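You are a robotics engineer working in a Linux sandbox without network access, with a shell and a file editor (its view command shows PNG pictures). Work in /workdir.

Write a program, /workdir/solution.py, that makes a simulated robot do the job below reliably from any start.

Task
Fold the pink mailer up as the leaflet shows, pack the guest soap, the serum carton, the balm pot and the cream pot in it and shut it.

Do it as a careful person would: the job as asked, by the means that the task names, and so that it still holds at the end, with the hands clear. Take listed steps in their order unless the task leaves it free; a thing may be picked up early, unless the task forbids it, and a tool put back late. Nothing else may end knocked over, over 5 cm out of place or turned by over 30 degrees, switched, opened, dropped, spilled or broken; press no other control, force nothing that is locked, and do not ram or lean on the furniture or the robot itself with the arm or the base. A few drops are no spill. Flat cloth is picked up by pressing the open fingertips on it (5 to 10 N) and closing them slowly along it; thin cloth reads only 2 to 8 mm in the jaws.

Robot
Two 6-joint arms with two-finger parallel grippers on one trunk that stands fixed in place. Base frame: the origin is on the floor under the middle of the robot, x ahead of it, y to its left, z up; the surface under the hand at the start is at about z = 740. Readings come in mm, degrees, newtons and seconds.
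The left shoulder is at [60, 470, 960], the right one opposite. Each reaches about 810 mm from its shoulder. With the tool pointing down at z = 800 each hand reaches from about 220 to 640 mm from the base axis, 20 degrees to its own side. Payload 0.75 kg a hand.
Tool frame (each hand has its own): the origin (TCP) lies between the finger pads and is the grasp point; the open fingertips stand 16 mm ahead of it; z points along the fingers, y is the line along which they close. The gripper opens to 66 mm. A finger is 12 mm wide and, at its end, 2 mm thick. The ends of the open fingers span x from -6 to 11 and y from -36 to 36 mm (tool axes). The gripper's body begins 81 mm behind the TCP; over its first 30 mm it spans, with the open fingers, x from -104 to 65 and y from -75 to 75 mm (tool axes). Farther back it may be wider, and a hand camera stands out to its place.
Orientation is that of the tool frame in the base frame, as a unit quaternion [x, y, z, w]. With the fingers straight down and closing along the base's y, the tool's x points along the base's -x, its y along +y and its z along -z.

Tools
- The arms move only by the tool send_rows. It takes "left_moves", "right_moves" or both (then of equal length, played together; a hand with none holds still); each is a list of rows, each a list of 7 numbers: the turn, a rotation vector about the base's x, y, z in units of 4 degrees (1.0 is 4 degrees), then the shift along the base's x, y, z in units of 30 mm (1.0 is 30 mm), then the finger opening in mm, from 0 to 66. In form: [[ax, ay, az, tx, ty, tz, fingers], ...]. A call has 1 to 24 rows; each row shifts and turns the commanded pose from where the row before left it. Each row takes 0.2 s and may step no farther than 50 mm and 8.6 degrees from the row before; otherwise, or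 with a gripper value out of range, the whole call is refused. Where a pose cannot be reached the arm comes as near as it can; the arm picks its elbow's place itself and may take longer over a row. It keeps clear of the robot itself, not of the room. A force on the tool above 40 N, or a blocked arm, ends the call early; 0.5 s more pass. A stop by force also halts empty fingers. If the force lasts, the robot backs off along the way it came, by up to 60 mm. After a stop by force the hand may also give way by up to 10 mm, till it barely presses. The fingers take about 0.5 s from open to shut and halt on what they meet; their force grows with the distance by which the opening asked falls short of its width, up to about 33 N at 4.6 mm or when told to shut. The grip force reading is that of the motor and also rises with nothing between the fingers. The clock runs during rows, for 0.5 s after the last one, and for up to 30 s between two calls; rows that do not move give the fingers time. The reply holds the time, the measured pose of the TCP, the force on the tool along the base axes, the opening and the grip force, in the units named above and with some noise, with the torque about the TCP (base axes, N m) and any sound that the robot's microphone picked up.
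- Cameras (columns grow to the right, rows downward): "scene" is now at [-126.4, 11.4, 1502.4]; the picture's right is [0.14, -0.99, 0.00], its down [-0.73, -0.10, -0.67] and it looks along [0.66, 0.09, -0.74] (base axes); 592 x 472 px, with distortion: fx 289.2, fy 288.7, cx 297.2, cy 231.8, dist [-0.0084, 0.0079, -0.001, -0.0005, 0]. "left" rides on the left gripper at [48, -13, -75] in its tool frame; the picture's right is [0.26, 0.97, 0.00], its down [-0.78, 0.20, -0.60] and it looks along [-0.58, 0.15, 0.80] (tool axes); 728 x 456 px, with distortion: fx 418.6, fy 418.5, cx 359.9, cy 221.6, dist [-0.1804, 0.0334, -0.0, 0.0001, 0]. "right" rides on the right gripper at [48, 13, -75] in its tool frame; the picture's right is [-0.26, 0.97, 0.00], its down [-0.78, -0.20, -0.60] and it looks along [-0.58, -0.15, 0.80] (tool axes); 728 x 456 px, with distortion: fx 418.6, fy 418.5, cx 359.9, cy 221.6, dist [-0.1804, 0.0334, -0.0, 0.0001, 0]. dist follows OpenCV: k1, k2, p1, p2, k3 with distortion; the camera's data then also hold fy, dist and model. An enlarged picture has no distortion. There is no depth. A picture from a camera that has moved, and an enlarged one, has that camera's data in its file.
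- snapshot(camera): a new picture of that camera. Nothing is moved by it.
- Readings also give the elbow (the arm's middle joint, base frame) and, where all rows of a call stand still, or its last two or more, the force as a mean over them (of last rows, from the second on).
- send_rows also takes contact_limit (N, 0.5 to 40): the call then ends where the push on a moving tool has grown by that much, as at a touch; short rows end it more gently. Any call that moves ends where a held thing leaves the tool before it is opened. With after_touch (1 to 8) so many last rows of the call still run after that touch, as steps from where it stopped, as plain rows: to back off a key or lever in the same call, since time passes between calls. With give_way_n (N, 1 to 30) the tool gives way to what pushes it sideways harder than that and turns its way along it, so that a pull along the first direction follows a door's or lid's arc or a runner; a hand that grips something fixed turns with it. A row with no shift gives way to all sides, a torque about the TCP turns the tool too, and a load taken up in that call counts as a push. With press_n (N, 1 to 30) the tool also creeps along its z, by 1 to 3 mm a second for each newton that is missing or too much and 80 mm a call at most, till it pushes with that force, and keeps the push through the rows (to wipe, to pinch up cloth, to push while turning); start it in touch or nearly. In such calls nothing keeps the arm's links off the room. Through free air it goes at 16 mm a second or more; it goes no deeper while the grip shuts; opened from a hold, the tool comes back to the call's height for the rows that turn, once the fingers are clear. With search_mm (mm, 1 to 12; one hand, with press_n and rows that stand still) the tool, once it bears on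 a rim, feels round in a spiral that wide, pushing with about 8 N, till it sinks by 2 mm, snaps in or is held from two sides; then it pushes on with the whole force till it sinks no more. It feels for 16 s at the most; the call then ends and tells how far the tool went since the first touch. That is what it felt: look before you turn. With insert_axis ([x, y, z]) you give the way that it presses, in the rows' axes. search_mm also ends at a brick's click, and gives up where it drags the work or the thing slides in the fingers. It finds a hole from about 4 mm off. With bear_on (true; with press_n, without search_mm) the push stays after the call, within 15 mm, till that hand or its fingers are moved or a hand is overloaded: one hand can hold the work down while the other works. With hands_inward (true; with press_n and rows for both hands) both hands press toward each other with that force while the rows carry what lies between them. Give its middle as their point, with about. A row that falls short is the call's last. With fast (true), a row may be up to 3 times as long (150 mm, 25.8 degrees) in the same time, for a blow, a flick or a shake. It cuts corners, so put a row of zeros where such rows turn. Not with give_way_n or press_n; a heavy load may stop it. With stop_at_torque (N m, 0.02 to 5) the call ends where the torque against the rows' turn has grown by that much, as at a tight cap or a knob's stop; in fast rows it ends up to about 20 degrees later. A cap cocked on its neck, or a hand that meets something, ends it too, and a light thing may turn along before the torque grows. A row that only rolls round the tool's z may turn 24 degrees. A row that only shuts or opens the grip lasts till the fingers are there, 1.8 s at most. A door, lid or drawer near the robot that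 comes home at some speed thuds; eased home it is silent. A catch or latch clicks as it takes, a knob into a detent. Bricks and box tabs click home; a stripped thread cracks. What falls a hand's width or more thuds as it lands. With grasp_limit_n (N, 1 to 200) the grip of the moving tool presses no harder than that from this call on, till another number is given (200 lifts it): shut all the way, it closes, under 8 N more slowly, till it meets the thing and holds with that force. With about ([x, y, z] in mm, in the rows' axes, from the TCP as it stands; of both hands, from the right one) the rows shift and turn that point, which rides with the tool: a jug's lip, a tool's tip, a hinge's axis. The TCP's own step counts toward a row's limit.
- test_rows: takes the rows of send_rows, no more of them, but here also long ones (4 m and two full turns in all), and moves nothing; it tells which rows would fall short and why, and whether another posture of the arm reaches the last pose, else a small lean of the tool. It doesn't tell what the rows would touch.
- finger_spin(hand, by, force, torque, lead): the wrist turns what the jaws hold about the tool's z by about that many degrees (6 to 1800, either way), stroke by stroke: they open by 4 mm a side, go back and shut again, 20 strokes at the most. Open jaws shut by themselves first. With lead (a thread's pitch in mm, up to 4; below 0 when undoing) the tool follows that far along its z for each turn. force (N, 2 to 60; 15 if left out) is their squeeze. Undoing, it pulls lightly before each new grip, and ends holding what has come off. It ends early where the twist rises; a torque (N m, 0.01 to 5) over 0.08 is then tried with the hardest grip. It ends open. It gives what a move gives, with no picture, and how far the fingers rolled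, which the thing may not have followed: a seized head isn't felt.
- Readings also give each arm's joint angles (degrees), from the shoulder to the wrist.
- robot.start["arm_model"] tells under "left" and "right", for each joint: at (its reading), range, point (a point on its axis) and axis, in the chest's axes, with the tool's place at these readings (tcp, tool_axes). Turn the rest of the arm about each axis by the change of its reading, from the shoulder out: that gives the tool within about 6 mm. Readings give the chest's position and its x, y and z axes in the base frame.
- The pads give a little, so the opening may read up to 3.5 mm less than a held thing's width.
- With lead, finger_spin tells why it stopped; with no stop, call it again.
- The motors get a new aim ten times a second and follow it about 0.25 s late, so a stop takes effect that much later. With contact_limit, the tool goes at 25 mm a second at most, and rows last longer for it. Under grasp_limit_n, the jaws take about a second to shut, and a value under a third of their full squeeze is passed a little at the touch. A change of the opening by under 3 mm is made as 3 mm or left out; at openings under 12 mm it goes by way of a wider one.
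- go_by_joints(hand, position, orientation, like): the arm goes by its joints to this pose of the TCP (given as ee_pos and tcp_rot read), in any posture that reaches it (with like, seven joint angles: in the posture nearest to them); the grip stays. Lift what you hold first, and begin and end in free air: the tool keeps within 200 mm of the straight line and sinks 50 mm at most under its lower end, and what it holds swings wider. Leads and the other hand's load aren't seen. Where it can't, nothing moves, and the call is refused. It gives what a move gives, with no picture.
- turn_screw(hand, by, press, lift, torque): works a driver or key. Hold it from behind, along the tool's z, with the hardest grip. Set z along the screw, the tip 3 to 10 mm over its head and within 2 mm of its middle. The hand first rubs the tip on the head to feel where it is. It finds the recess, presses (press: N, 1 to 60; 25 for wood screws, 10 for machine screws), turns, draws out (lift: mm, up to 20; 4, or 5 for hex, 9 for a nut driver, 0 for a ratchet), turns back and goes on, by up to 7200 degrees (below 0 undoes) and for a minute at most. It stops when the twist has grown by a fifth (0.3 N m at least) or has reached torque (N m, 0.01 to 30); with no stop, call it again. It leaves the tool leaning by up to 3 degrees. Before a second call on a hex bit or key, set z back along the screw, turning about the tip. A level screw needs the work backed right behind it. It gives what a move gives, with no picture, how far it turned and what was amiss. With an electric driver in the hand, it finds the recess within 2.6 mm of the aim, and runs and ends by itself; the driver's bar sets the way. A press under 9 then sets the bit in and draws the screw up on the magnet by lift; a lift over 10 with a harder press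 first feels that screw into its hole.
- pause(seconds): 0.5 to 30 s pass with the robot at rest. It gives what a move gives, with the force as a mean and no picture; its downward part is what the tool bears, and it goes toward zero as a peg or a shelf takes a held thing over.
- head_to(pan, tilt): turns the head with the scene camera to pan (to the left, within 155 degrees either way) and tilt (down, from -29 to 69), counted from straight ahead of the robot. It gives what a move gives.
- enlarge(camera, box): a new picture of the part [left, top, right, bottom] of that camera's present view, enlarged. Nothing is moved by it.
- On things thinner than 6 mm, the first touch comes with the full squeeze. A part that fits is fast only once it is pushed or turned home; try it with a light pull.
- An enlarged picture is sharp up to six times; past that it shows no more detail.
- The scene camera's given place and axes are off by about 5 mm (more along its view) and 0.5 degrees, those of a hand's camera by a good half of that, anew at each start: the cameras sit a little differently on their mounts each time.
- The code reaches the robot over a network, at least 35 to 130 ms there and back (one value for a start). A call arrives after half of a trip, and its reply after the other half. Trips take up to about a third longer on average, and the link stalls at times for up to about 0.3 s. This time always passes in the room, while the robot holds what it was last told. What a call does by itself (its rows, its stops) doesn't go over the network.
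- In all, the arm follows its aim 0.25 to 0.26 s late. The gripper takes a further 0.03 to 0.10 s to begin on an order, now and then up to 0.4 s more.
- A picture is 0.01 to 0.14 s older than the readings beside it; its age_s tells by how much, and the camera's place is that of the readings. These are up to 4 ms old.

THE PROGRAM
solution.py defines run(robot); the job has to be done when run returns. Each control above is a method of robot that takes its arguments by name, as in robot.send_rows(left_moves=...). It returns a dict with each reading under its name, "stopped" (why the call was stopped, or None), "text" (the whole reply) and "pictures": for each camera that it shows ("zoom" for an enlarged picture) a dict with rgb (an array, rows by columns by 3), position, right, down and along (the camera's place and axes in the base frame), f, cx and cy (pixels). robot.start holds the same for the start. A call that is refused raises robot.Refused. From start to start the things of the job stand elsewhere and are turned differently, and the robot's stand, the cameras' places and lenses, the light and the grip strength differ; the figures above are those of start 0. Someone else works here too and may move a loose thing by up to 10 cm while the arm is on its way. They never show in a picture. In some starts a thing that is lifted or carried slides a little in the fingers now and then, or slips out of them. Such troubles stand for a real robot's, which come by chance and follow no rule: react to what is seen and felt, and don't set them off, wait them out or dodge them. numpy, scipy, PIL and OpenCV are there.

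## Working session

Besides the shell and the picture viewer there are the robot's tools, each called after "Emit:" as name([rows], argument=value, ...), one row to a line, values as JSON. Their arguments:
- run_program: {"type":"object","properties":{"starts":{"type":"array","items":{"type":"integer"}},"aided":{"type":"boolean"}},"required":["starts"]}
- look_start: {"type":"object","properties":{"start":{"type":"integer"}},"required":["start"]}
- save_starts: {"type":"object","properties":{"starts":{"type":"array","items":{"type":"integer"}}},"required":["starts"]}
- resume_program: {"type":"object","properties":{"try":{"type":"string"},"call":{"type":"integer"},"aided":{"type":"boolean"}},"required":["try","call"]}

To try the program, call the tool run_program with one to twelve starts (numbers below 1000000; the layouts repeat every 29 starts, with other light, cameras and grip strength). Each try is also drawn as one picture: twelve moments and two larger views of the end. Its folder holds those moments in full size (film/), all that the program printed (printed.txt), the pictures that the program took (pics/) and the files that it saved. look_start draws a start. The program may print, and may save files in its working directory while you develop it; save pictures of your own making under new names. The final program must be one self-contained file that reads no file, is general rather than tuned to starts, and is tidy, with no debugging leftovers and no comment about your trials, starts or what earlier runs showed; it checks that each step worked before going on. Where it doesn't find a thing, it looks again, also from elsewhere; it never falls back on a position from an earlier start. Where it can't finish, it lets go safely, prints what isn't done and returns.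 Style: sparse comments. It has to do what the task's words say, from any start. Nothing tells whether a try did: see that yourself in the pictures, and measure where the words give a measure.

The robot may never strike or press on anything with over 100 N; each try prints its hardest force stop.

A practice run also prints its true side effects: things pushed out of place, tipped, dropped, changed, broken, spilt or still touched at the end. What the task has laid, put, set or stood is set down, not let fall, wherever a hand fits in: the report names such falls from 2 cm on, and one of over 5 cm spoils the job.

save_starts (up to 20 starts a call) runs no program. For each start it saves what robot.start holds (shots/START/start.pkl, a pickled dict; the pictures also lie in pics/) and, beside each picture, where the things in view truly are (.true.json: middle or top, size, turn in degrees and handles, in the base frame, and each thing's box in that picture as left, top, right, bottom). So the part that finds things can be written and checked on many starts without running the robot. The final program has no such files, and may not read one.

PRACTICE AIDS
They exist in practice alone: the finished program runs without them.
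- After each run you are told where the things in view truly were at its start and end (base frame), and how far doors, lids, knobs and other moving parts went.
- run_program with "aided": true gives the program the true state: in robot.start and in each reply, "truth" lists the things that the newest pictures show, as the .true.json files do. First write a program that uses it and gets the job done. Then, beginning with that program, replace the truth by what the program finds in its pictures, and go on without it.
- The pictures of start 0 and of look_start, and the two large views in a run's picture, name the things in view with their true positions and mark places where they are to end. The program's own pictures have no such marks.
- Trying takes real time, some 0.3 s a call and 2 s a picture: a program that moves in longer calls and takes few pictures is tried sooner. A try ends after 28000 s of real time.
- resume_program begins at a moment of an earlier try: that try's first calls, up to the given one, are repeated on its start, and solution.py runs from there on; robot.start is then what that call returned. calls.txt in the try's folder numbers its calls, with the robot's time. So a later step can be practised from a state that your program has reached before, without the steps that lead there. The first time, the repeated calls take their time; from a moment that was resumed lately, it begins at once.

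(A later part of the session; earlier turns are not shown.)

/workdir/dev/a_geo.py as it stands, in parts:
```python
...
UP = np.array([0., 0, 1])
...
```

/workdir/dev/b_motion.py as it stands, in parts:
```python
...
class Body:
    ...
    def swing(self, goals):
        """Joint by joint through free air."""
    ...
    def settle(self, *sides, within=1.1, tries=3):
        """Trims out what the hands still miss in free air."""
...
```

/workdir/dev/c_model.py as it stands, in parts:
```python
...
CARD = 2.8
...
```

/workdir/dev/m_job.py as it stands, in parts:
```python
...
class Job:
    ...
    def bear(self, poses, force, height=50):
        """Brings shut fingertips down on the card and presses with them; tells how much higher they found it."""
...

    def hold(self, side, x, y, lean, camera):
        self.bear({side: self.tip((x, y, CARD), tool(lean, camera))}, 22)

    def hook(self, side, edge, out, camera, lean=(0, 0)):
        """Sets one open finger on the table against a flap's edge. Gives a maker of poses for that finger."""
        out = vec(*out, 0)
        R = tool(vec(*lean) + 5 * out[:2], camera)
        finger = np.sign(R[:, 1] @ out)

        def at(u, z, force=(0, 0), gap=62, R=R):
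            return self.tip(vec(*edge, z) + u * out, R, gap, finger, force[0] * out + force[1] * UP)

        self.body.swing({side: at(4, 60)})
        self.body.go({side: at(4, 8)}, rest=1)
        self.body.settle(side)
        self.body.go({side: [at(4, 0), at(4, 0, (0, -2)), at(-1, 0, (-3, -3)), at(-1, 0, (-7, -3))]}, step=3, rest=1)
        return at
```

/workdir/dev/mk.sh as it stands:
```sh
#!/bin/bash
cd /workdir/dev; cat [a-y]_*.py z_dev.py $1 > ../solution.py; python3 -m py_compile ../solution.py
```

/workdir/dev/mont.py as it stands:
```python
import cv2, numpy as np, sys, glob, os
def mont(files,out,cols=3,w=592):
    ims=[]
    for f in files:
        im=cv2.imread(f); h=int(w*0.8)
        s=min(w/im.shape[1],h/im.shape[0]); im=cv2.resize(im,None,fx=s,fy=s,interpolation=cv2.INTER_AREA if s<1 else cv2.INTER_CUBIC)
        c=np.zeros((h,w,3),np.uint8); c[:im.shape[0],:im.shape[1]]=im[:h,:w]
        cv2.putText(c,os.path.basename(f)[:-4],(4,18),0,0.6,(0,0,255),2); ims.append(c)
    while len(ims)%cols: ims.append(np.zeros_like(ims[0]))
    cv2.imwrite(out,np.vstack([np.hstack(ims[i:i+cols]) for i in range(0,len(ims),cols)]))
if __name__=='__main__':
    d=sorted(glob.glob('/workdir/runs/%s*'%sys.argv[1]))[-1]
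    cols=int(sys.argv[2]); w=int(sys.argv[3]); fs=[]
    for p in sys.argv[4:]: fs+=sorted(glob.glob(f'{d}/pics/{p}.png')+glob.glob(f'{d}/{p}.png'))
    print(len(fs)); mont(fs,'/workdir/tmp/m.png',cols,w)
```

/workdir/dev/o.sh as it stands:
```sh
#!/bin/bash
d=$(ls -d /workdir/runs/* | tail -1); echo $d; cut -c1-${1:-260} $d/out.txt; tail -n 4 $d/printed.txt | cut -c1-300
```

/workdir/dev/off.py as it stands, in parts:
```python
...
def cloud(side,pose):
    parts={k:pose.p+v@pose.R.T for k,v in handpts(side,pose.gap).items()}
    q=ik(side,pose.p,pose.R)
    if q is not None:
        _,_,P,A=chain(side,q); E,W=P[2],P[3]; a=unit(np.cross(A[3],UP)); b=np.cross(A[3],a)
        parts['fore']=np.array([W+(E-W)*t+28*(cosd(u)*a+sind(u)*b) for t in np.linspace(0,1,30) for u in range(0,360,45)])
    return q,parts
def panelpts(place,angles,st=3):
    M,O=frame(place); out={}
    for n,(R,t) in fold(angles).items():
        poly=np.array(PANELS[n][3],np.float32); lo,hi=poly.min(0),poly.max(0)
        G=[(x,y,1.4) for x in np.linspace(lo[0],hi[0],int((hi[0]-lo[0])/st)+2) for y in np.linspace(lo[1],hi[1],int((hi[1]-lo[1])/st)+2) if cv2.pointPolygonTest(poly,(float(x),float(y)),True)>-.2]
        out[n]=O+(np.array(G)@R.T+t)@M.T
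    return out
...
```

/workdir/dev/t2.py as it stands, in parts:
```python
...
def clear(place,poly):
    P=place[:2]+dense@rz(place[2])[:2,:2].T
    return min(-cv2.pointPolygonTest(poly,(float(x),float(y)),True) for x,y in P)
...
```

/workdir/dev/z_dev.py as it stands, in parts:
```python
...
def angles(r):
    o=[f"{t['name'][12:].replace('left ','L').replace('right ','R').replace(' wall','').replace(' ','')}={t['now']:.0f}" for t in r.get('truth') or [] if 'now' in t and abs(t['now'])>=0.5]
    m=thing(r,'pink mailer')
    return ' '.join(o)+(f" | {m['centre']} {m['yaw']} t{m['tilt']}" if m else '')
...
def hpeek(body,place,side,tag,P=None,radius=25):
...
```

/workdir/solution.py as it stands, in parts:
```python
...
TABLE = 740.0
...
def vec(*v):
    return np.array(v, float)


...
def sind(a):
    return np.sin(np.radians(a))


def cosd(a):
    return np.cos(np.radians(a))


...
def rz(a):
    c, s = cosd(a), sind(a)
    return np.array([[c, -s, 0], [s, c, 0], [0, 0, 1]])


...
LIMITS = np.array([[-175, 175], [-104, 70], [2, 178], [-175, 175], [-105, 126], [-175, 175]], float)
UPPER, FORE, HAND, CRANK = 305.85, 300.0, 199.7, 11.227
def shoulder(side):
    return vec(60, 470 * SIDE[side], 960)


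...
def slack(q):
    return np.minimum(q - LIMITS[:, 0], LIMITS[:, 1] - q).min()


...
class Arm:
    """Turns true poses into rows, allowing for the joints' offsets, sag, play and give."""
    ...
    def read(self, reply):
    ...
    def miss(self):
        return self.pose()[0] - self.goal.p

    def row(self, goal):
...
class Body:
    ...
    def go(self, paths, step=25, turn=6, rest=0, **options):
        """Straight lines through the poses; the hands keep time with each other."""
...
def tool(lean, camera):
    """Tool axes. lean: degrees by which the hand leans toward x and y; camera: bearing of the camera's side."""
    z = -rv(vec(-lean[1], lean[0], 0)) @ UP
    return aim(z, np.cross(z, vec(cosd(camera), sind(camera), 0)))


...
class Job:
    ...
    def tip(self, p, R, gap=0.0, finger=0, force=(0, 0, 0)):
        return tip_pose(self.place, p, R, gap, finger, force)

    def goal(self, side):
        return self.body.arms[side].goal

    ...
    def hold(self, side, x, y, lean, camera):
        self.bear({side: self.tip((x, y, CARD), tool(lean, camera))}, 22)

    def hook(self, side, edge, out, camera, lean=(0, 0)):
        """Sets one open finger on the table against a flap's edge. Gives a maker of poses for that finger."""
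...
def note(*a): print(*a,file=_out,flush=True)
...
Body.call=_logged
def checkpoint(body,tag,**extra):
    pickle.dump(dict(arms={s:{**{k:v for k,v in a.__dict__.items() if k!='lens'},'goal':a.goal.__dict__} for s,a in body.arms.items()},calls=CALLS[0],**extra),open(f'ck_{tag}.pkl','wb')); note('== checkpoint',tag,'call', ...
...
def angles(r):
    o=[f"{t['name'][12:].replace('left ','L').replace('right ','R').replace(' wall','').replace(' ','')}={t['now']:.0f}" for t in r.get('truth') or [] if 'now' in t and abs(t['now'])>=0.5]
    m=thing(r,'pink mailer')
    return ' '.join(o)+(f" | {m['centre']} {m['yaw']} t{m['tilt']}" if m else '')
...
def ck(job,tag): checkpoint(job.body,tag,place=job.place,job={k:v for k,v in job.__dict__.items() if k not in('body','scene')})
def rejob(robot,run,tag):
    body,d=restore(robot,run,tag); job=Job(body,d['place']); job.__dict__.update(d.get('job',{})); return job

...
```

View /workdir/tmp/m.png

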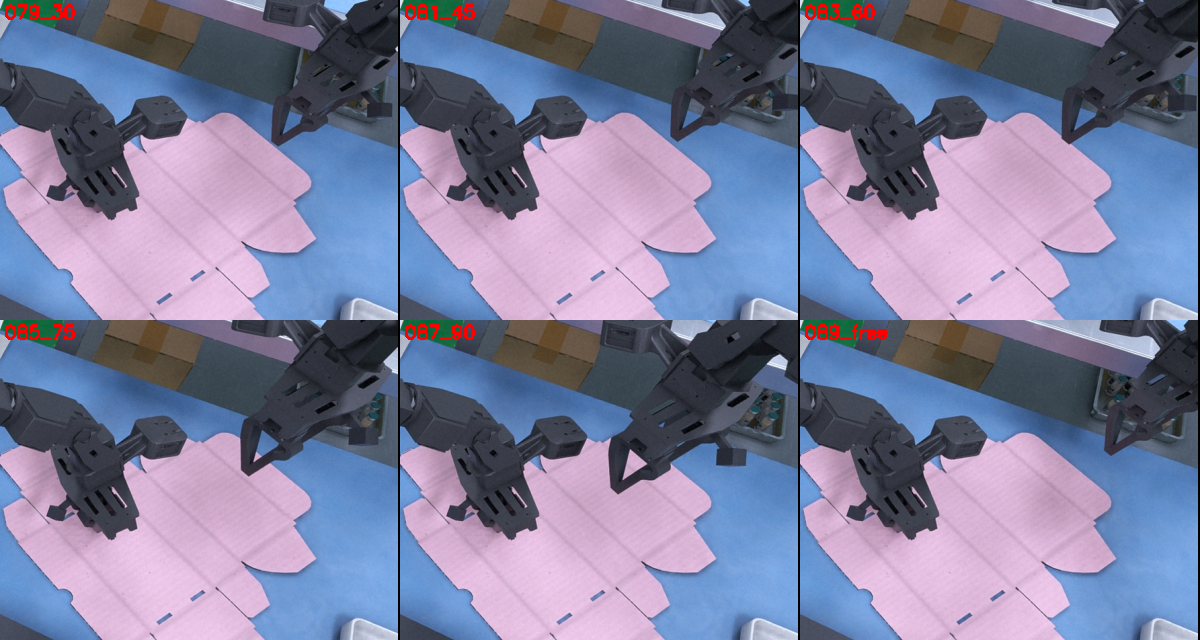

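```bash
cd /workdir/dev && cat > dry.py <<'E'
# offline: plays solution.py with an ideal robot; reports reach, joint slack, plate, hand-hand and hand-panel distances
import sys,os,types
from off import handpts,cloud,panelpts,cKDTree
os.chdir('/workdir/tmp')
G={'__name__':'sol'}; exec(compile(open('/workdir/solution.py').read(),'solution.py','exec'),G); globals().update({k:v for k,v in G.items() if k[0]!='_'})
S={}; JOB=[]
def low(k,v,tag=''):
    if k not in S or v<S[k][0]: S[k]=(v,tag)
def play(self,tracks,**o):
    n=max(len(t) for t in tracks.values())
    for i in range(n):
        for s,t in tracks.items(): a=self.arms[s]; a.row(t[min(i,len(t)-1)]); a.q=a.target.copy(); a.gap=a.goal.gap
        C={s:cloud(s,a.goal)[1] for s,a in self.arms.items()}; A={s:np.vstack(list(c.values())) for s,c in C.items()}
        for s in tracks:
            a=self.arms[s]; low(s[0]+'W',604-np.linalg.norm(a.goal.p-HAND*a.goal.R[:,2]-shoulder(s))); low(s[0]+'slack',slack(a.q),str(np.minimum(a.q-LIMITS[:,0],LIMITS[:,1]-a.q).argmin()+1)); low(s[0]+'q5',abs(a.q[4]))
            low(s[0]+'plate',np.hypot(np.maximum(A[s][:,0]-170,0),np.maximum(A[s][:,2]-850,0)).min())
            low(s[0]+'table',min(v[:,2].min() for k,v in C[s].items() if k!='finger')-TABLE)
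            if JOB and PAN:
                key=(tuple(JOB[0].place),tuple(JOB[0].angles.values()))
                if PAN[0]!=key: PAN[:]=[key,{n:cKDTree(P) for n,P in panelpts(JOB[0].place,JOB[0].angles,5).items()}]
                for nme,T in PAN[1].items():
                    for k,v in C[s].items():
                        if k!='finger' or (T.data[:,2].max()>755 and '-f' in sys.argv): low(f'{s[0]}.{k}/{nme}',T.query(v,distance_upper_bound=12)[0].min()+8)
        if np.linalg.norm(self.arms['left'].goal.p-self.arms['right'].goal.p)<450: low('hands',cKDTree(A['left']).query(A['right'])[0].min())
PAN=[None]
def report(tag):
    print(tag,'|',' '.join(f"{k}={v-(8 if '/' in k else 0):.0f}{'#'+t if t else ''}" for k,(v,t) in S.items() if v<(18 if '/' in k else 25))); S.clear()
def loc(self,tag='loc',*a,**k): JOB[:]=[self]; report(tag); return {}
Body.play=play; Arm.learn=lambda *a:None; Job.locate=loc; Body.call=lambda *a,**k:{}
G['hpeek']=G['peek']=G['note']=G['ck']=G['checkpoint']=lambda *a,**k:None
try: G['run'](types.SimpleNamespace(start={}))
except Failed as e:
    import traceback; report('FAILED '+str(e)); print([f'{f.name}:{f.lineno}' for f in traceback.extract_tb(e.__traceback__)][1:])
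report('end')
E
cat > e11.py <<'E'
def run(robot):
    job=rejob(robot,'026','work'); body=job.body; L=lambda t:job.locate(t,150,(0,-40,30)); a=body.arms['right']
    job.hold('left',-60,25,(-22,-8),250); L('held')
    at=job.hook('right',(45,-114.3),(0,-1),0)
    def arc(a,r,R,gap,F=0,dz=0):
        d=vec(0,-cosd(a),sind(a)); return job.tip(vec(45,-56.5,dz)+r*d,R,gap,1,-F*d)
    R=tool((0,-5),0)
    body.play({'right':[arc(x,57,R,62,6) for x in (0,4,10,22,40,60)]}); L('60')
    body.go({'right':[arc(60,42,R,40),arc(40,42,R,40),arc(30,65,R,40),arc(30,65,R,0)]}); L('free')
    M=rz(job.place[2])
    for dz in (70,0,70):
        body.go({'right':[arc(20,75,R,0,0,70),arc(20,75,R,0,0,dz),arc(20,45,R,0,0,dz)]})
        out=[]
        for x in (40,60,80,100,120,140,155):
            body.go({'right':[arc(x-10,45,R,0,0,dz),arc(x,45,R,0,0,dz)]},rest=3); t=vec(0,sind(x),cosd(x))
            out.append(f"{x}:{-(a.felt@M)@t:.1f}/{(a.miss()@M)@t:.1f}")
            if dz==0 and x in(80,155): L(str(x))
        note(dz,*out)
        body.go({'right':[arc(x,45,R,0,0,dz) for x in (130,100,70,50)]}); L('back')
    ck(job,'front')
E
./mk.sh e11.py && python3 dry.py
```

```text
FAILED the left arm cannot reach [437. -65. 766.] | lW=3 lslack=0#2
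['run:745', 'hold:651', 'bear:598', 'go:258', 'play:12', 'row:191']
end | 
```

```bash
cd /workdir/dev && cat > e11.py <<'E'
def run(robot):
    job=rejob(robot,'026','work'); body=job.body; L=lambda t:job.locate(t,150,(0,-40,30)); a=body.arms['left']
    job.hold('right',30,45,(18,15),330); L('held')
    at=job.hook('left',(-45,-114.3),(0,-1),180)
    def arc(a,r,lean,gap,F=0,dz=0):
        R=tool((0,-lean),180); d=vec(0,-cosd(a),sind(a)); return job.tip(vec(-45,-56.5,dz)+r*d,R,gap,-np.sign(R[1,1]),-F*d)
    body.play({'left':[arc(x,57,5+x/4,62,6) for x in (0,4,10,22,40,60)]}); L('60')
    body.go({'left':[arc(60,42,20,40),arc(40,42,20,40),arc(30,65,20,40),arc(30,65,20,0)]}); L('free')
    M=rz(job.place[2])
    for dz in (70,0,70):
        body.go({'left':[arc(20,75,28,0,0,70),arc(20,75,28,0,0,dz),arc(20,45,28,0,0,dz)]})
        out=[]
        for x in (40,60,80,100,120,140,155):
            body.go({'left':[arc(x-10,45,28,0,0,dz),arc(x,45,28,0,0,dz)]},rest=3); t=vec(0,sind(x),cosd(x))
            out.append(f"{x}:{-(a.felt@M)@t:.1f}/{(a.miss()@M)@t:.1f}")
            if dz==0 and x in(80,155): L(str(x))
        note(dz,*out)
        body.go({'left':[arc(x,45,28,0,0,dz) for x in (130,100,70,50)]}); L('back')
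    ck(job,'front')
E
./mk.sh e11.py && python3 dry.py
```

```text
held | 
60 | lslack=15#2
free | lslack=23#2
back | lslack=23#2
80 | lplate=11
155 | lslack=17#2
back | lslack=20#2
back | lslack=23#2
end | 
```

Emit:
resume_program(try="026_start24", call=64, aided=true)

```text
start 24: the program ran to its end; ended at 193 s after 50 calls; force stops 0; side effects: gift box is still touched; picture: runs/030_start24/film.png
truly, at the start (base frame, mm): pink mailer middle [257.0, -28.0, 741.0], turned -62.0 degrees; guest soap middle [352.0, 307.0, 758.0], turned 2.0 degrees; pink mailer inside top [261.0, -26.0, 743.0], turned -62.0 degrees; serum carton middle [441.0, 403.0, 759.0], turned -7.0 degrees; balm pot middle [445.0, 307.0, 757.0], turned 8.0 degrees; cream pot middle [351.0, 403.0, 759.0], turned -14.0 degrees; pink mailer back wall middle [333.0, 13.0, 741.0], turned to -0.0 degrees (shut 90.0, open 0.0); pink mailer left back ear middle [277.0, 113.0, 741.0], turned to 0.0 degrees (shut 90.0, open 0.0); pink mailer left outer wall middle [199.0, 80.0, 741.0], turned to -0.0 degrees (shut 90.0, open 0.0); pink mailer lid middle [406.0, 53.0, 741.0], turned to -0.0 degrees (shut 90.0, open 0.0); pink mailer front wall middle [183.0, -69.0, 741.0], turned to 0.0 degrees (shut 90.0, open 0.0); pink mailer left lid wing middle [358.0, 144.0, 741.0], turned to 0.0 degrees (shut 90.0, open 0.0); pink mailer right back ear middle [386.0, -89.0, 741.0], turned to 0.0 degrees (shut 90.0, open 0.0); pink mailer right outer wall middle [316.0, -136.0, 741.0], turned to -0.0 degrees (shut 90.0, open 0.0); pink mailer right lid wing middle [456.0, -38.0, 741.0], turned to 0.0 degrees (shut 90.0, open 0.0); pink mailer right wall top middle [331.0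, -164.0, 741.0], turned to 0.0 degrees (shut 90.0, open 0.0)
truly, at the end (base frame, mm): pink mailer middle [387.0, -116.0, 741.0], turned -122.0 degrees; guest soap middle [352.0, 307.0, 758.0], turned 2.0 degrees; pink mailer inside top [390.0, -118.0, 743.0], turned -122.0 degrees; serum carton middle [441.0, 403.0, 759.0], turned -7.0 degrees; balm pot middle [445.0, 307.0, 757.0], turned 8.0 degrees; cream pot middle [351.0, 403.0, 759.0], turned -14.0 degrees; pink mailer back wall middle [459.0, -161.0, 742.0], turned to 0.0 degrees (shut 90.0, open 0.0); pink mailer right back ear middle [397.0, -258.0, 742.0], turned to 0.1 degrees (shut 90.0, open 0.0); pink mailer right outer wall middle [321.0, -219.0, 742.0], turned to 0.0 degrees (shut 90.0, open 0.0); pink mailer lid middle [530.0, -206.0, 742.0], turned to -0.0 degrees (shut 90.0, open 0.0); pink mailer front wall middle [315.0, -70.0, 742.0], turned to 0.7 degrees (shut 90.0, open 0.0); pink mailer right wall top middle [304.0, -247.0, 742.0], turned to 0.3 degrees (shut 90.0, open 0.0); pink mailer left front ear middle [377.0, 26.0, 742.0], turned to 0.0 degrees (shut 90.0, open 0.0); pink mailer right lid wing middle [476.0, -294.0, 742.0], turned to 0.0 degrees (shut 90.0, open 0.0); pink mailer left back ear middle [519.0, -64.0, 742.0], turned to 0.1 degrees (shut 90.0, open 0.0); pink mailer right front ear middle [254.0, -168.0, 742.0], turned to 0.0 degrees (shut 90.0, open 0.0)
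truly, parts that move: pink mailer back wall turns from 90 (shut) to 0 (open) degrees: -0 at the start, -0 to -0 on the way, 0 at the end; pink mailer left back ear turns from 90 (shut) to 0 (open) degrees: 0 at the start, 0 to 0.1 on the way, 0.1 at the end; pink mailer left outer wall turns from 90 (shut) to 0 (open) degrees: -0 at the start, -0 to 0.1 on the way, 0 at the end; pink mailer lid turns from 90 (shut) to 0 (open) degrees: -0 at the start, -0 to -0 on the way, -0 at the end; pink mailer front wall turns from 90 (shut) to 0 (open) degrees: 0 at the start, 0 to 2.3 on the way, 0.7 at the end; pink mailer left lid wing turns from 90 (shut) to 0 (open) degrees: 0 at the start, 0 to 0 on the way, 0 at the end; pink mailer right back ear turns from 90 (shut) to 0 (open) degrees: 0 at the start, 0 to 0.1 on the way, 0.1 at the end; pink mailer right outer wall turns from 90 (shut) to 0 (open) degrees: -0 at the start, -0 to -0 on the way, 0 at the end
```

```bash
cd /workdir && dev/o.sh | sed 's/r: miss.*//'; python3 dev/mont.py 030 4 340 'v/*'
```

```text
/workdir/runs/030_start24
72 held  | [383.0, -114.0, 741.0] -120.0 t0 
80 60 front=1 | [387.0, -116.0, 741.0] -122.0 t0 l: miss[-7.2  0.7 -8. ] F[ 1.  3. -1.] g62 
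82 free front=1 | [387.0, -116.0, 741.0] -122.0 t0 l: miss[ 1.6 -1.   0.9] F[ 2.  3. -0.] g0 
70 40:1.9/-1.8 60:1.7/1.3 80:2.5/-0.3 100:3.2/-1.1 120:3.3/-1.2 140:2.3/-1.1 155:2.1/-1.0
92 back front=1 | [387.0, -116.0, 741.0] -122.0 t0 l: miss[2.2 0.6 0.4] F[ 2.  2. -1.] g0 
97 80 front=1 | [387.0, -116.0, 741.0] -122.0 t0 l: miss[ 0.2 -0.1 -0.5] F[-1. -2.  0.] g0 
102 155 front=1 | [387.0, -116.0, 741.0] -122.0 t0 l: miss[ 0.5 -0.1  0.2] F[-2. -3.  0.] g0 
0 40:0.5/0.2 60:1.6/-0.2 80:2.1/-0.2 100:3.5/-0.4 120:0.9/0.3 140:2.1/0.5 155:1.6/-0.3
104 back front=1 | [387.0, -116.0, 741.0] -122.0 t0 l: miss[ 2.7 -0.3  0.5] F[ 1.  2. -2.] g0 
70 40:1.8/-0.9 60:2.4/0.3 80:2.9/0.2 100:3.2/0.1 120:2.5/-0.8 140:2.5/-0.0 155:2.2/-0.5
114 back front=1 | [387.0, -116.0, 741.0] -122.0 t0 l: miss[0.1 1.3 0.7] F[ 3.  2. -0.] g0 
== checkpoint front call 114
8
```

```bash
cd /workdir/dev && python3 - <<'E'
s=open('z_dev.py').read()
s=s.replace("={t['now']:.0f}\" for","={t['now']:.{int(abs(t['now'])<5)}f}\" for")
open('z_dev.py','w').write(s)
s=open('m_job.py').read()
a=s.index("    def hold(")
s=s[:a]+'''    def hold(self, side, x, y, lean, camera):
        self.bear({side: self.tip((x, y, CARD), tool(lean, camera))}, 27)

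    def hooker(self, crease, out, camera):
        """A maker of poses for the open finger that works on a flap from outside, by angle and distance from its crease."""
        out = vec(*out, 0)

        def at(angle, r, tilt, push=0, down=0, gap=62, up=0):
            R, way = tool(tilt * out[:2], camera), cosd(angle) * out + sind(angle) * UP
            return self.tip(vec(*crease, up) + r * way, R, gap, np.sign(R[:, 1] @ out), -push * way - down * UP)
        return at

    def hook(self, side, at, r, tilt, push):
        """Sets the finger on the table and against the edge at r."""
        self.body.go({side: at(0, r + 4, tilt, up=7)}, rest=1)
        self.body.settle(side)
        self.body.go({side: [at(0, r + 4, tilt), at(0, r + 4, tilt, 0, 2), at(0, r - 1, tilt, 3, 3),
                             at(0, r - 1, tilt, push, 3)]}, step=3, rest=1)
'''
open('m_job.py','w').write(s)
E
cat > e11.py <<'E'
def run(robot):
    job=rejob(robot,'026','work'); body=job.body; L=lambda t:job.locate(t,150,(0,-40,30)); a=body.arms['left']
    job.hold('right',0,50,(15,18),330); L('held')
    at=job.hooker((-45,-56.5),(0,-1),180); f=-np.sign(tool((0,0),180)[1,1])
    H=lambda t:hpeek(body,job.place,'left',t,(0,f*31,14),16)
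    body.swing({'left':at(0,62,4,up=60)}); job.hook('left',at,57.8,4,10); H('hooked'); ck(job,'hook')
    body.play({'left':[at(x,57,4,9) for x in (0,4,10,20,32)]}); H('32')
    body.go({'left':[at(30,60,4),at(10,68,4)]}); L('flicked')
    job.hook('left',at,57.8,22,5); H('hook2')
    body.play({'left':[at(x,r,22,F) for x,r,F in ((3,56,4),(10,56,4),(20,55,4),(35,52,3),(50,47,1),(60,45,0))]}); H('60'); L('60')
    M=rz(job.place[2])
    for up in (0,70):
        out=[]
        for x in (60,80,100,120,140,155):
            body.go({'left':[at(x-10,45,25,up=up),at(x,45,25,up=up)]},rest=3); t=vec(0,sind(x),cosd(x))
            out.append(f"{x}:{-(a.felt@M)@t:.1f}/{(a.miss()@M)@t:.1f}")
            if up==0 and x in(100,155): L(str(x))
        note(up,*out)
        body.go({'left':[at(x,45,25,up=up) for x in (130,100,70,50)]+[at(50,45,25,up=70)]}); L('back')
    ck(job,'front')
E
./mk.sh e11.py && python3 dry.py
```

```text
held | 
flicked | lslack=14#2
60 | lslack=21#2
100 | lslack=20#2 hands=17
155 | lslack=11#2 hands=2
back | lslack=15#2 hands=2
back | lW=24 lslack=16#2 hands=9
end | 
```

```bash
cd /workdir/dev && sed -i 's/45,25,up=/45,25,gap=28,up=/g' e11.py && ./mk.sh e11.py && python3 dry.py
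```

```text
held | 
flicked | lslack=14#2
60 | lslack=21#2
100 | lslack=22#2
155 | lslack=14#2 hands=8
back | lslack=17#2 hands=24
back | lslack=19#2 hands=19
end | 
```

Emit:
resume_program(try="026_start24", call=64, aided=true)

```text
start 24: the program ran to its end; ended at 177 s after 42 calls; force stops 0; side effects: gift box is still touched; picture: runs/031_start24/film.png
truly, at the start (base frame, mm): pink mailer middle [257.0, -28.0, 741.0], turned -62.0 degrees; guest soap middle [352.0, 307.0, 758.0], turned 2.0 degrees; pink mailer inside top [261.0, -26.0, 743.0], turned -62.0 degrees; serum carton middle [441.0, 403.0, 759.0], turned -7.0 degrees; balm pot middle [445.0, 307.0, 757.0], turned 8.0 degrees; cream pot middle [351.0, 403.0, 759.0], turned -14.0 degrees; pink mailer back wall middle [333.0, 13.0, 741.0], turned to -0.0 degrees (shut 90.0, open 0.0); pink mailer left back ear middle [277.0, 113.0, 741.0], turned to 0.0 degrees (shut 90.0, open 0.0); pink mailer left outer wall middle [199.0, 80.0, 741.0], turned to -0.0 degrees (shut 90.0, open 0.0); pink mailer lid middle [406.0, 53.0, 741.0], turned to -0.0 degrees (shut 90.0, open 0.0); pink mailer front wall middle [183.0, -69.0, 741.0], turned to 0.0 degrees (shut 90.0, open 0.0); pink mailer left lid wing middle [358.0, 144.0, 741.0], turned to 0.0 degrees (shut 90.0, open 0.0); pink mailer right back ear middle [386.0, -89.0, 741.0], turned to 0.0 degrees (shut 90.0, open 0.0); pink mailer right outer wall middle [316.0, -136.0, 741.0], turned to -0.0 degrees (shut 90.0, open 0.0); pink mailer right lid wing middle [456.0, -38.0, 741.0], turned to 0.0 degrees (shut 90.0, open 0.0); pink mailer right wall top middle [331.0, -164.0, 741.0], turned to 0.0 degrees (shut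 90.0, open 0.0)
truly, at the end (base frame, mm): pink mailer middle [384.0, -115.0, 741.0], turned -121.0 degrees; guest soap middle [352.0, 307.0, 758.0], turned 2.0 degrees; pink mailer inside top [388.0, -117.0, 743.0], turned -121.0 degrees; serum carton middle [441.0, 403.0, 759.0], turned -7.0 degrees; balm pot middle [445.0, 307.0, 757.0], turned 8.0 degrees; cream pot middle [351.0, 403.0, 759.0], turned -14.0 degrees; pink mailer back wall middle [458.0, -159.0, 741.0], turned to -0.0 degrees (shut 90.0, open 0.0); pink mailer right back ear middle [398.0, -257.0, 742.0], turned to 0.1 degrees (shut 90.0, open 0.0); pink mailer lid middle [530.0, -202.0, 742.0], turned to 0.0 degrees (shut 90.0, open 0.0); pink mailer front wall middle [311.0, -72.0, 742.0], turned to 0.4 degrees (shut 90.0, open 0.0); pink mailer right outer wall middle [322.0, -221.0, 742.0], turned to 0.6 degrees (shut 90.0, open 0.0); pink mailer left outer wall middle [447.0, -10.0, 742.0], turned to 0.5 degrees (shut 90.0, open 0.0); pink mailer left front ear middle [371.0, 26.0, 742.0], turned to 0.0 degrees (shut 90.0, open 0.0); pink mailer right lid wing middle [478.0, -291.0, 742.0], turned to 0.0 degrees (shut 90.0, open 0.0); pink mailer left lid wing middle [584.0, -114.0, 742.0], turned to 0.0 degrees (shut 90.0, open 0.0); pink mailer right wall top middle [305.0, -248.0, 742.0], turned to 0.3 degrees (shut 90.0, open 0.0)
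truly, parts that move: pink mailer back wall turns from 90 (shut) to 0 (open) degrees: -0 at the start, -0 to 3.3 on the way, -0 at the end; pink mailer left back ear turns from 90 (shut) to 0 (open) degrees: 0 at the start, 0 to 0.1 on the way, 0.1 at the end; pink mailer left outer wall turns from 90 (shut) to 0 (open) degrees: -0 at the start, -0 to 0.6 on the way, 0.5 at the end; pink mailer lid turns from 90 (shut) to 0 (open) degrees: -0 at the start, -0 to -0 on the way, 0 at the end; pink mailer front wall turns from 90 (shut) to 0 (open) degrees: 0 at the start, 0 to 12.6 on the way, 0.4 at the end; pink mailer left lid wing turns from 90 (shut) to 0 (open) degrees: 0 at the start, 0 to 0 on the way, 0 at the end; pink mailer right back ear turns from 90 (shut) to 0 (open) degrees: 0 at the start, 0 to 0.1 on the way, 0.1 at the end; pink mailer right outer wall turns from 90 (shut) to 0 (open) degrees: -0 at the start, -0 to 0.6 on the way, 0.6 at the end
```

```bash
cd /workdir && dev/o.sh | sed 's/r: miss.*//'; python3 dev/mont.py 031 4 340 'v/*hook*' 'v/*32*' 'v/*_60*' 'v/*155*' 'v/*back*'
```

```text
/workdir/runs/031_start24
70 held  | [383.0, -114.0, 741.0] -120.0 t0 
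78 hooked front=1.8 | [384.0, -115.0, 741.0] -121.0 t0 P[ -47.6 -112.4    3.2] miss[-2.6  0.6  0.6] F[ -2. -11.  -1.] g63.5
== checkpoint hook call 78
80 32 back=3.3 front=13 Louter=0.6 Router=0.6 | [385.0, -115.0, 745.0] -121.0 t3 P[ -47.7 -110.2   23.4] miss[-2.5 -5.4 -9.9] F[ -4. -13.  -1.] g63.2
82 flicked Louter=0.5 Router=0.6 | [384.0, -115.0, 741.0] -121.0 t0 l: miss[ 2.9 -2.7 -0.4] F[ 3.  5. -1.] g62 
85 hook2 Louter=0.5 Router=0.6 | [384.0, -115.0, 741.0] -121.0 t0 P[ -46.2 -116.     2.7] miss[-1.1 -2.1  0.1] F[-3. -8. -0.] g62.8
87 60 Louter=0.5 Router=0.6 | [384.0, -115.0, 741.0] -121.0 t0 P[-44.6 -81.5  41.3] miss[ 0.4 -2.  -0.1] F[-3. -3.  0.] g62.0
88 60 Louter=0.5 Router=0.6 | [384.0, -115.0, 741.0] -121.0 t0 l: miss[ 0.4 -2.  -0.1] F[-3. -3.  0.] g62 
92 100 Louter=0.5 Router=0.6 | [384.0, -115.0, 741.0] -121.0 t0 l: miss[ 0.1 -0.6 -0.3] F[-2. -3.  1.] g28 
96 155 Louter=0.5 Router=0.6 | [384.0, -115.0, 741.0] -121.0 t0 l: miss[ 1.1 -1.3  0.1] F[-2. -4.  1.] g28 
0 60:1.2/-1.8 80:3.6/-1.1 100:2.7/-0.6 120:3.6/-0.8 140:2.7/-1.0 155:2.6/-0.7
98 back Router=0.6 Louter=0.5 | [384.0, -115.0, 741.0] -121.0 t0 l: miss[ 1.2 -1.3  0.3] F[-0.  0. -2.] g28 
70 60:1.7/-0.6 80:3.7/-0.6 100:3.4/-1.2 120:2.9/-1.3 140:0.7/0.3 155:2.1/0.3
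106 back Router=0.6 Louter=0.5 | [384.0, -115.0, 741.0] -121.0 t0 l: miss[ 0.6 -1.4 -0.9] F[2. 3. 0.] g28 
== checkpoint front call 106
8
```

View /workdir/tmp/m.png

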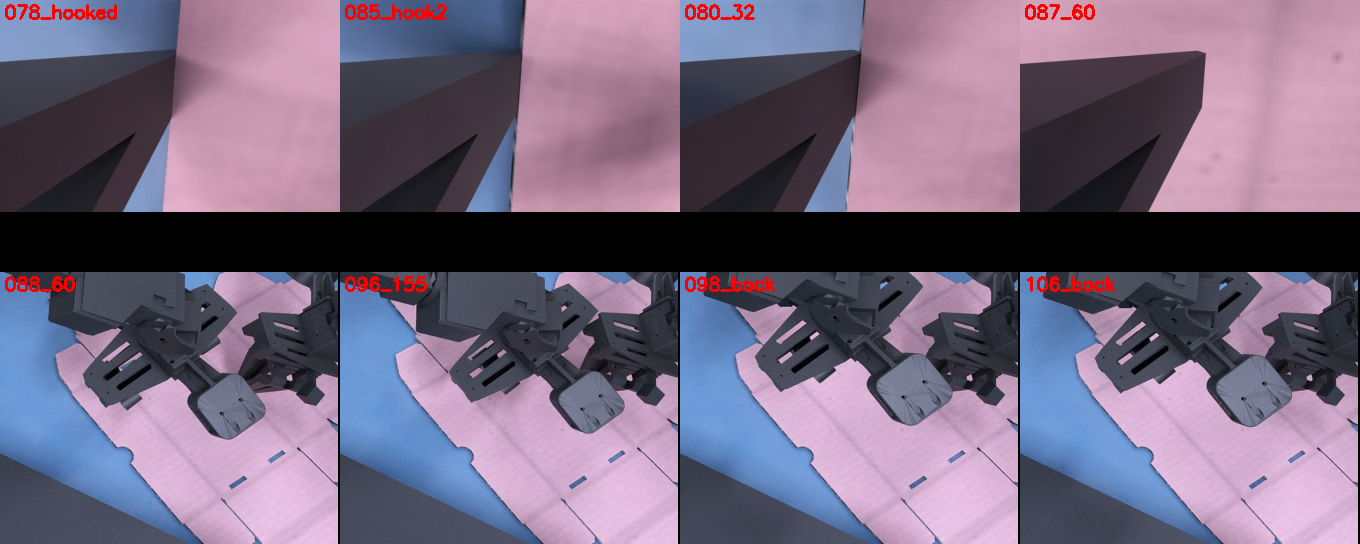

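```bash
cd /workdir/dev && sed -i "s/job.hold('right',0,50,(15,18),330)/job.hold('right',45,8,(28,12),200)/; s/hooker((-45,/hooker((-30,/" e11.py && ./mk.sh e11.py && python3 dry.py; sed -i "s/(28,12),200)/(28,12),90)/" e11.py && ./mk.sh e11.py && python3 dry.py
```

```text
held | 
flicked | lslack=12#2
60 | lslack=19#2
100 | lslack=20#2
155 | lslack=11#2 hands=19
back | lslack=15#2
back | lslack=17#2
end | 
held | rslack=0#6
flicked | lslack=12#2 hands=4
60 | lslack=19#2 hands=9
100 | lslack=20#2 hands=15
155 | lslack=11#2 hands=3
back | lslack=15#2 hands=6
back | lslack=17#2
end | 
```

```bash
cd /workdir/dev && sed -i "s/(28,12),90)/(28,12),200)/" e11.py && ./mk.sh e11.py
```

```text
(no output)
```

Emit:
resume_program(try="026_start24", call=64, aided=true)

```text
start 24: the program crashed; ended at 146 s after 12 calls; force stops 1, the hardest at 40 N; side effects: none; picture: runs/032_start24/film.png
truly, at the start (base frame, mm): pink mailer middle [257.0, -28.0, 741.0], turned -62.0 degrees; guest soap middle [352.0, 307.0, 758.0], turned 2.0 degrees; pink mailer inside top [261.0, -26.0, 743.0], turned -62.0 degrees; serum carton middle [441.0, 403.0, 759.0], turned -7.0 degrees; balm pot middle [445.0, 307.0, 757.0], turned 8.0 degrees; cream pot middle [351.0, 403.0, 759.0], turned -14.0 degrees; pink mailer back wall middle [333.0, 13.0, 741.0], turned to -0.0 degrees (shut 90.0, open 0.0); pink mailer left back ear middle [277.0, 113.0, 741.0], turned to 0.0 degrees (shut 90.0, open 0.0); pink mailer left outer wall middle [199.0, 80.0, 741.0], turned to -0.0 degrees (shut 90.0, open 0.0); pink mailer lid middle [406.0, 53.0, 741.0], turned to -0.0 degrees (shut 90.0, open 0.0); pink mailer front wall middle [183.0, -69.0, 741.0], turned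 to 0.0 degrees (shut 90.0, open 0.0); pink mailer left lid wing middle [358.0, 144.0, 741.0], turned to 0.0 degrees (shut 90.0, open 0.0); pink mailer right back ear middle [386.0, -89.0, 741.0], turned to 0.0 degrees (shut 90.0, open 0.0); pink mailer right outer wall middle [316.0, -136.0, 741.0], turned to -0.0 degrees (shut 90.0, open 0.0); pink mailer right lid wing middle [456.0, -38.0, 741.0], turned to 0.0 degrees (shut 90.0, open 0.0); pink mailer right wall top middle [331.0, -164.0, 741.0], turned to 0.0 degrees (shut 90.0, open 0.0)
truly, at the end (base frame, mm): pink mailer middle [390.0, -115.0, 741.0], turned -122.0 degrees; guest soap middle [352.0, 307.0, 758.0], turned 2.0 degrees; pink mailer inside top [394.0, -117.0, 743.0], turned -122.0 degrees; serum carton middle [441.0, 403.0, 759.0], turned -7.0 degrees; balm pot middle [445.0, 307.0, 757.0], turned 8.0 degrees; cream pot middle [351.0, 403.0, 759.0], turned -14.0 degrees; pink mailer front wall middle [318.0, -69.0, 742.0], turned to 1.3 degrees (shut 90.0, open 0.0); pink mailer right outer wall middle [325.0, -218.0, 742.0], turned to 0.1 degrees (shut 90.0, open 0.0); pink mailer left front ear middle [380.0, 27.0, 742.0], turned to 0.0 degrees (shut 90.0, open 0.0); pink mailer back wall middle [463.0, -160.0, 741.0], turned to -0.0 degrees (shut 90.0, open 0.0); pink mailer right back ear middle [400.0, -257.0, 742.0], turned to 0.1 degrees (shut 90.0, open 0.0); pink mailer right wall top middle [308.0, -246.0, 742.0], turned to 0.4 degrees (shut 90.0, open 0.0); pink mailer right front ear middle [258.0, -167.0, 742.0], turned to 0.0 degrees (shut 90.0, open 0.0); pink mailer left outer wall middle [456.0, -11.0, 742.0], turned to 0.0 degrees (shut 90.0, open 0.0); pink mailer right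 inner wall middle [291.0, -273.0, 742.0], turned to -0.0 degrees (shut 90.0, open 0.0); pink mailer left wall top middle [473.0, 16.0, 742.0], turned to 0.4 degrees (shut 90.0, open 0.0)
truly, parts that move: pink mailer back wall turns from 90 (shut) to 0 (open) degrees: -0 at the start, -0 to -0 on the way, -0 at the end; pink mailer left back ear turns from 90 (shut) to 0 (open) degrees: 0 at the start, 0 to 0 on the way, 0 at the end; pink mailer left outer wall turns from 90 (shut) to 0 (open) degrees: -0 at the start, -0 to -0 on the way, 0 at the end; pink mailer lid turns from 90 (shut) to 0 (open) degrees: -0 at the start, -0 to -0 on the way, -0 at the end; pink mailer front wall turns from 90 (shut) to 0 (open) degrees: 0 at the start, 0 to 1.3 on the way, 1.3 at the end; pink mailer left lid wing turns from 90 (shut) to 0 (open) degrees: 0 at the start, 0 to 0 on the way, 0 at the end; pink mailer right back ear turns from 90 (shut) to 0 (open) degrees: 0 at the start, 0 to 0.1 on the way, 0.1 at the end; pink mailer right outer wall turns from 90 (shut) to 0 (open) degrees: -0 at the start, -0 to 0.1 on the way, 0.1 at the end
Traceback (most recent call last):
  File "solution.py", line 749, in run
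    body.swing({'left':at(0,62,4,up=60)}); job.hook('left',at,57.8,4,10); H('hooked'); ck(job,'hook')
                                           ~~~~~~~~^^^^^^^^^^^^^^^^^^^^^
  File "solution.py", line 666, in hook
    self.body.go({side: [at(0, r + 4, tilt), at(0, r + 4, tilt, 0, 2), at(0, r - 1, tilt, 3, 3),
    ~~~~~~~~~~~~^^^^^^^^^^^^^^^^^^^^^^^^^^^^^^^^^^^^^^^^^^^^^^^^^^^^^^^^^^^^^^^^^^^^^^^^^^^^^^^^
  File "solution.py", line 258, in go
    self.play({s: t + t[-1:] * rest for s, t in tracks.items()}, **options)
    ~~~~~~~~~^^^^^^^^^^^^^^^^^^^^^^^^^^^^^^^^^^^^^^^^^^^^^^^^^^^^^^^^^^^^^^
  File "solution.py", line 245, in play
    raise Failed(reply['stopped'] or [l for l in reply['text'].split('\n') if 'out of reach' in l][0])
<run_path>.Failed: stopped in row 9 (right hand): the force on the tool passed its limit at 40 N (the readings are from after the stop); the commanded pose is now the measured one
```

```bash
cd /workdir && dev/o.sh | sed 's/r: miss.*//'; python3 dev/mont.py 032 4 340 'v/*_100*' 'v/*155*' 'v/*back*'
```

```text
/workdir/runs/032_start24
70 held  | [384.0, -113.0, 741.0] -120.0 t0 
    ~~~~~~~~~^^^^^^^^^^^^^^^^^^^^^^^^^^^^^^^^^^^^^^^^^^^^^^^^^^^^^^^^^^^^^^
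  File "solution.py", line 245, in play
    raise Failed(reply['stopped'] or [l for l in reply['text'].split('\n') if 'out of reach' in l][0])
<run_path>.Failed: stopped in row 9 (right hand): the force on the tool passed its limit at 40 N (the readings are from after the stop); the commanded pose is now the measured one
0Traceback (most recent call last):
  File "/workdir/dev/mont.py", line 15, in <module>
    print(len(fs)); mont(fs,'/workdir/tmp/m.png',cols,w)
                    ~~~~^^^^^^^^^^^^^^^^^^^^^^^^^^^^^^^^
  File "/workdir/dev/mont.py", line 10, in mont
    cv2.imwrite(out,np.vstack([np.hstack(ims[i:i+cols]) for i in range(0,len(ims),cols)]))
                    ~~~~~~~~~^^^^^^^^^^^^^^^^^^^^^^^^^^^^^^^^^^^^^^^^^^^^^^^^^^^^^^^^^^^^
    return _nx.concatenate(arrs, 0, dtype=dtype, casting=casting)
           ~~~~~~~~~~~~~~~^^^^^^^^^^^^^^^^^^^^^^^^^^^^^^^^^^^^^^^
ValueError: need at least one array to concatenate
```

```bash
cd /workdir/dev && sed -i "s/tool(lean, camera))}, 27)/tool(lean, camera))}, 21)/" m_job.py && sed -i "s/job.hook('left',at,57.8,4,10)/job.hook('left',at,57.8,4,7)/; s/at(x,57,4,9)/at(x,57,4,6.5)/; s/(45,8,(28,12),200)/(40,5,(24,10),200)/" e11.py && ./mk.sh e11.py && cat > r.sh <<'E'
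#!/bin/bash
# last run's log (mailer line trimmed) and a montage
d=$(ls -d /workdir/runs/* | tail -1); n=$(basename $d | cut -c1-3); echo $d
cut -c1-${W:-230} $d/out.txt | sed "s/\.0,/,/g; s/, 74[12]\.0\]/]/; s/\.0 t0//; s/  */ /g; s/\. / /g; ${S:-}"; grep -v '^  ' $d/printed.txt | tail -n 2 | cut -c1-250
[ -n "$1" ] && cd /workdir && python3 dev/mont.py $n "$@" 2>&1 | tail -1
E
chmod +x r.sh
```

```text
(no output)
```

Emit:
resume_program(try="026_start24", call=64, aided=true)

```text
start 24: the program ran to its end; ended at 178 s after 43 calls; force stops 0; side effects: gift box is still touched; picture: runs/033_start24/film.png
truly, at the start (base frame, mm): pink mailer middle [257.0, -28.0, 741.0], turned -62.0 degrees; guest soap middle [352.0, 307.0, 758.0], turned 2.0 degrees; pink mailer inside top [261.0, -26.0, 743.0], turned -62.0 degrees; serum carton middle [441.0, 403.0, 759.0], turned -7.0 degrees; balm pot middle [445.0, 307.0, 757.0], turned 8.0 degrees; cream pot middle [351.0, 403.0, 759.0], turned -14.0 degrees; pink mailer back wall middle [333.0, 13.0, 741.0], turned to -0.0 degrees (shut 90.0, open 0.0); pink mailer left back ear middle [277.0, 113.0, 741.0], turned to 0.0 degrees (shut 90.0, open 0.0); pink mailer left outer wall middle [199.0, 80.0, 741.0], turned to -0.0 degrees (shut 90.0, open 0.0); pink mailer lid middle [406.0, 53.0, 741.0], turned to -0.0 degrees (shut 90.0, open 0.0); pink mailer front wall middle [183.0, -69.0, 741.0], turned to 0.0 degrees (shut 90.0, open 0.0); pink mailer left lid wing middle [358.0, 144.0, 741.0], turned to 0.0 degrees (shut 90.0, open 0.0); pink mailer right back ear middle [386.0, -89.0, 741.0], turned to 0.0 degrees (shut 90.0, open 0.0); pink mailer right outer wall middle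 [316.0, -136.0, 741.0], turned to -0.0 degrees (shut 90.0, open 0.0); pink mailer right lid wing middle [456.0, -38.0, 741.0], turned to 0.0 degrees (shut 90.0, open 0.0); pink mailer right wall top middle [331.0, -164.0, 741.0], turned to 0.0 degrees (shut 90.0, open 0.0)
truly, at the end (base frame, mm): pink mailer middle [387.0, -116.0, 741.0], turned -122.0 degrees; guest soap middle [352.0, 307.0, 758.0], turned 2.0 degrees; pink mailer inside top [391.0, -118.0, 743.0], turned -122.0 degrees; balm pot middle [445.0, 307.0, 757.0], turned 8.0 degrees; cream pot middle [351.0, 403.0, 759.0], turned -14.0 degrees; pink mailer right outer wall middle [322.0, -220.0, 742.0], turned to 0.1 degrees (shut 90.0, open 0.0); pink mailer back wall middle [460.0, -162.0, 742.0], turned to 0.0 degrees (shut 90.0, open 0.0); pink mailer right back ear middle [397.0, -258.0, 742.0], turned to 0.1 degrees (shut 90.0, open 0.0); pink mailer right wall top middle [305.0, -247.0, 742.0], turned to 0.4 degrees (shut 90.0, open 0.0); pink mailer front wall middle [316.0, -71.0, 741.0], turned to 0.0 degrees (shut 90.0, open 0.0); pink mailer right front ear middle [255.0, -168.0, 742.0], turned to 0.0 degrees (shut 90.0, open 0.0); pink mailer right inner wall middle [288.0, -274.0, 742.0], turned to -0.0 degrees (shut 90.0, open 0.0); pink mailer left front ear middle [378.0, 26.0, 742.0], turned to 0.0 degrees (shut 90.0, open 0.0); pink mailer right lid wing middle [476.0, -295.0, 742.0], turned to 0.0 degrees (shut 90.0, open 0.0); pink mailer lid middle [531.0, -207.0, 742.0], turned to -0.0 degrees (shut 90.0, open 0.0); pink mailer left outer wall middle [453.0, -13.0, 742.0], turned to 0.0 degrees (shut 90.0, open 0.0)
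truly, parts that move: pink mailer back wall turns from 90 (shut) to 0 (open) degrees: -0 at the start, -0 to -0 on the way, 0 at the end; pink mailer left back ear turns from 90 (shut) to 0 (open) degrees: 0 at the start, 0 to 0.1 on the way, 0.1 at the end; pink mailer left outer wall turns from 90 (shut) to 0 (open) degrees: -0 at the start, -0 to -0 on the way, 0 at the end; pink mailer lid turns from 90 (shut) to 0 (open) degrees: -0 at the start, -0 to -0 on the way, -0 at the end; pink mailer front wall turns from 90 (shut) to 0 (open) degrees: 0 at the start, 0 to 2.6 on the way, 0 at the end; pink mailer left lid wing turns from 90 (shut) to 0 (open) degrees: 0 at the start, 0 to 0 on the way, 0 at the end; pink mailer right back ear turns from 90 (shut) to 0 (open) degrees: 0 at the start, 0 to 0.1 on the way, 0.1 at the end; pink mailer right outer wall turns from 90 (shut) to 0 (open) degrees: -0 at the start, -0 to 0.1 on the way, 0.1 at the end
```

```bash
cd /workdir && dev/r.sh 4 340 'v/*_100*' 'v/*155*' 'v/*back*'
```

```text
/workdir/runs/033_start24
71 held | [383, -113] -120 r: miss[-0.8 0.3 -0.1] F[-4 1 21.] g0
79 hooked front=2.6 | [386, -116] -122 P[ -35.4 -110.5 4.4] miss[-5.5 2.5 1.8] F[-1 -7 -2.] g62.8
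== checkpoint hook call 79
81 32 | [387, -116] -122 P[-44.7 -94.7 28.5] miss[-15.4 9.7 -4.1] F[-1 -3 1.] g62.0
83 flicked | [387, -116] -122 l: miss[-1.1 -0.4 1.1] F[ 3 4 -2.] g62 r: miss[ 0.2 2 -0.1] F[ 1 2 22.] g0
86 hook2 front=1.1 | [387, -116] -122 P[ -32.8 -115 3.3] miss[-2.7 -1 0.6] F[-2 -9 -0.] g63.0
88 60 | [388, -116] -122 P[-30.1 -80.8 40.6] miss[-0.1 -1.3 -0.9] F[-2 -3 2.] g62.0
89 60 | [388, -116] -122 l: miss[-0.1 -1.3 -0.9] F[-2 -3 2.] g62 r: miss[ 0.2 2.4 -0.1] F[ 1 1 22.] g0
93 100 | [388, -116] -122 l: miss[-1.8 0.6 0.2] F[-2 -4 0.] g28 r: miss[ 0.2 2.4 -0.1] F[ 1 2 22.] g0
97 155 | [387, -116] -122 l: miss[-1.3 -0.5 0 ] F[-1 -3 -0.] g28 r: miss[ 0.2 2.4 -0.1] F[ 0 2 21.] g0
0 60:2.5/-3.5 80:2.5/0.9 100:3.5/0.6 120:3.5/0.1 140:2.9/-0.5 155:1.1/-0.2
99 back | [387, -116] -122 l: miss[-0.3 -0.6 0.5] F[-0 -0 -1.] g28 r: miss[ 0.2 2.4 -0.1] F[ 1 1 22.] g0
70 60:2.9/0.3 80:3.4/0.8 100:3.3/-0.1 120:3.5/-0.4 140:2.8/0.3 155:2.3/0.7
107 back | [387, -116] -122 l: miss[-1.6 -0.1 -0.5] F[ 2 3 -1.] g28 r: miss[ 0.2 2.4 -0.1] F[ 1 2 22.] g0
== checkpoint front call 107
4
```

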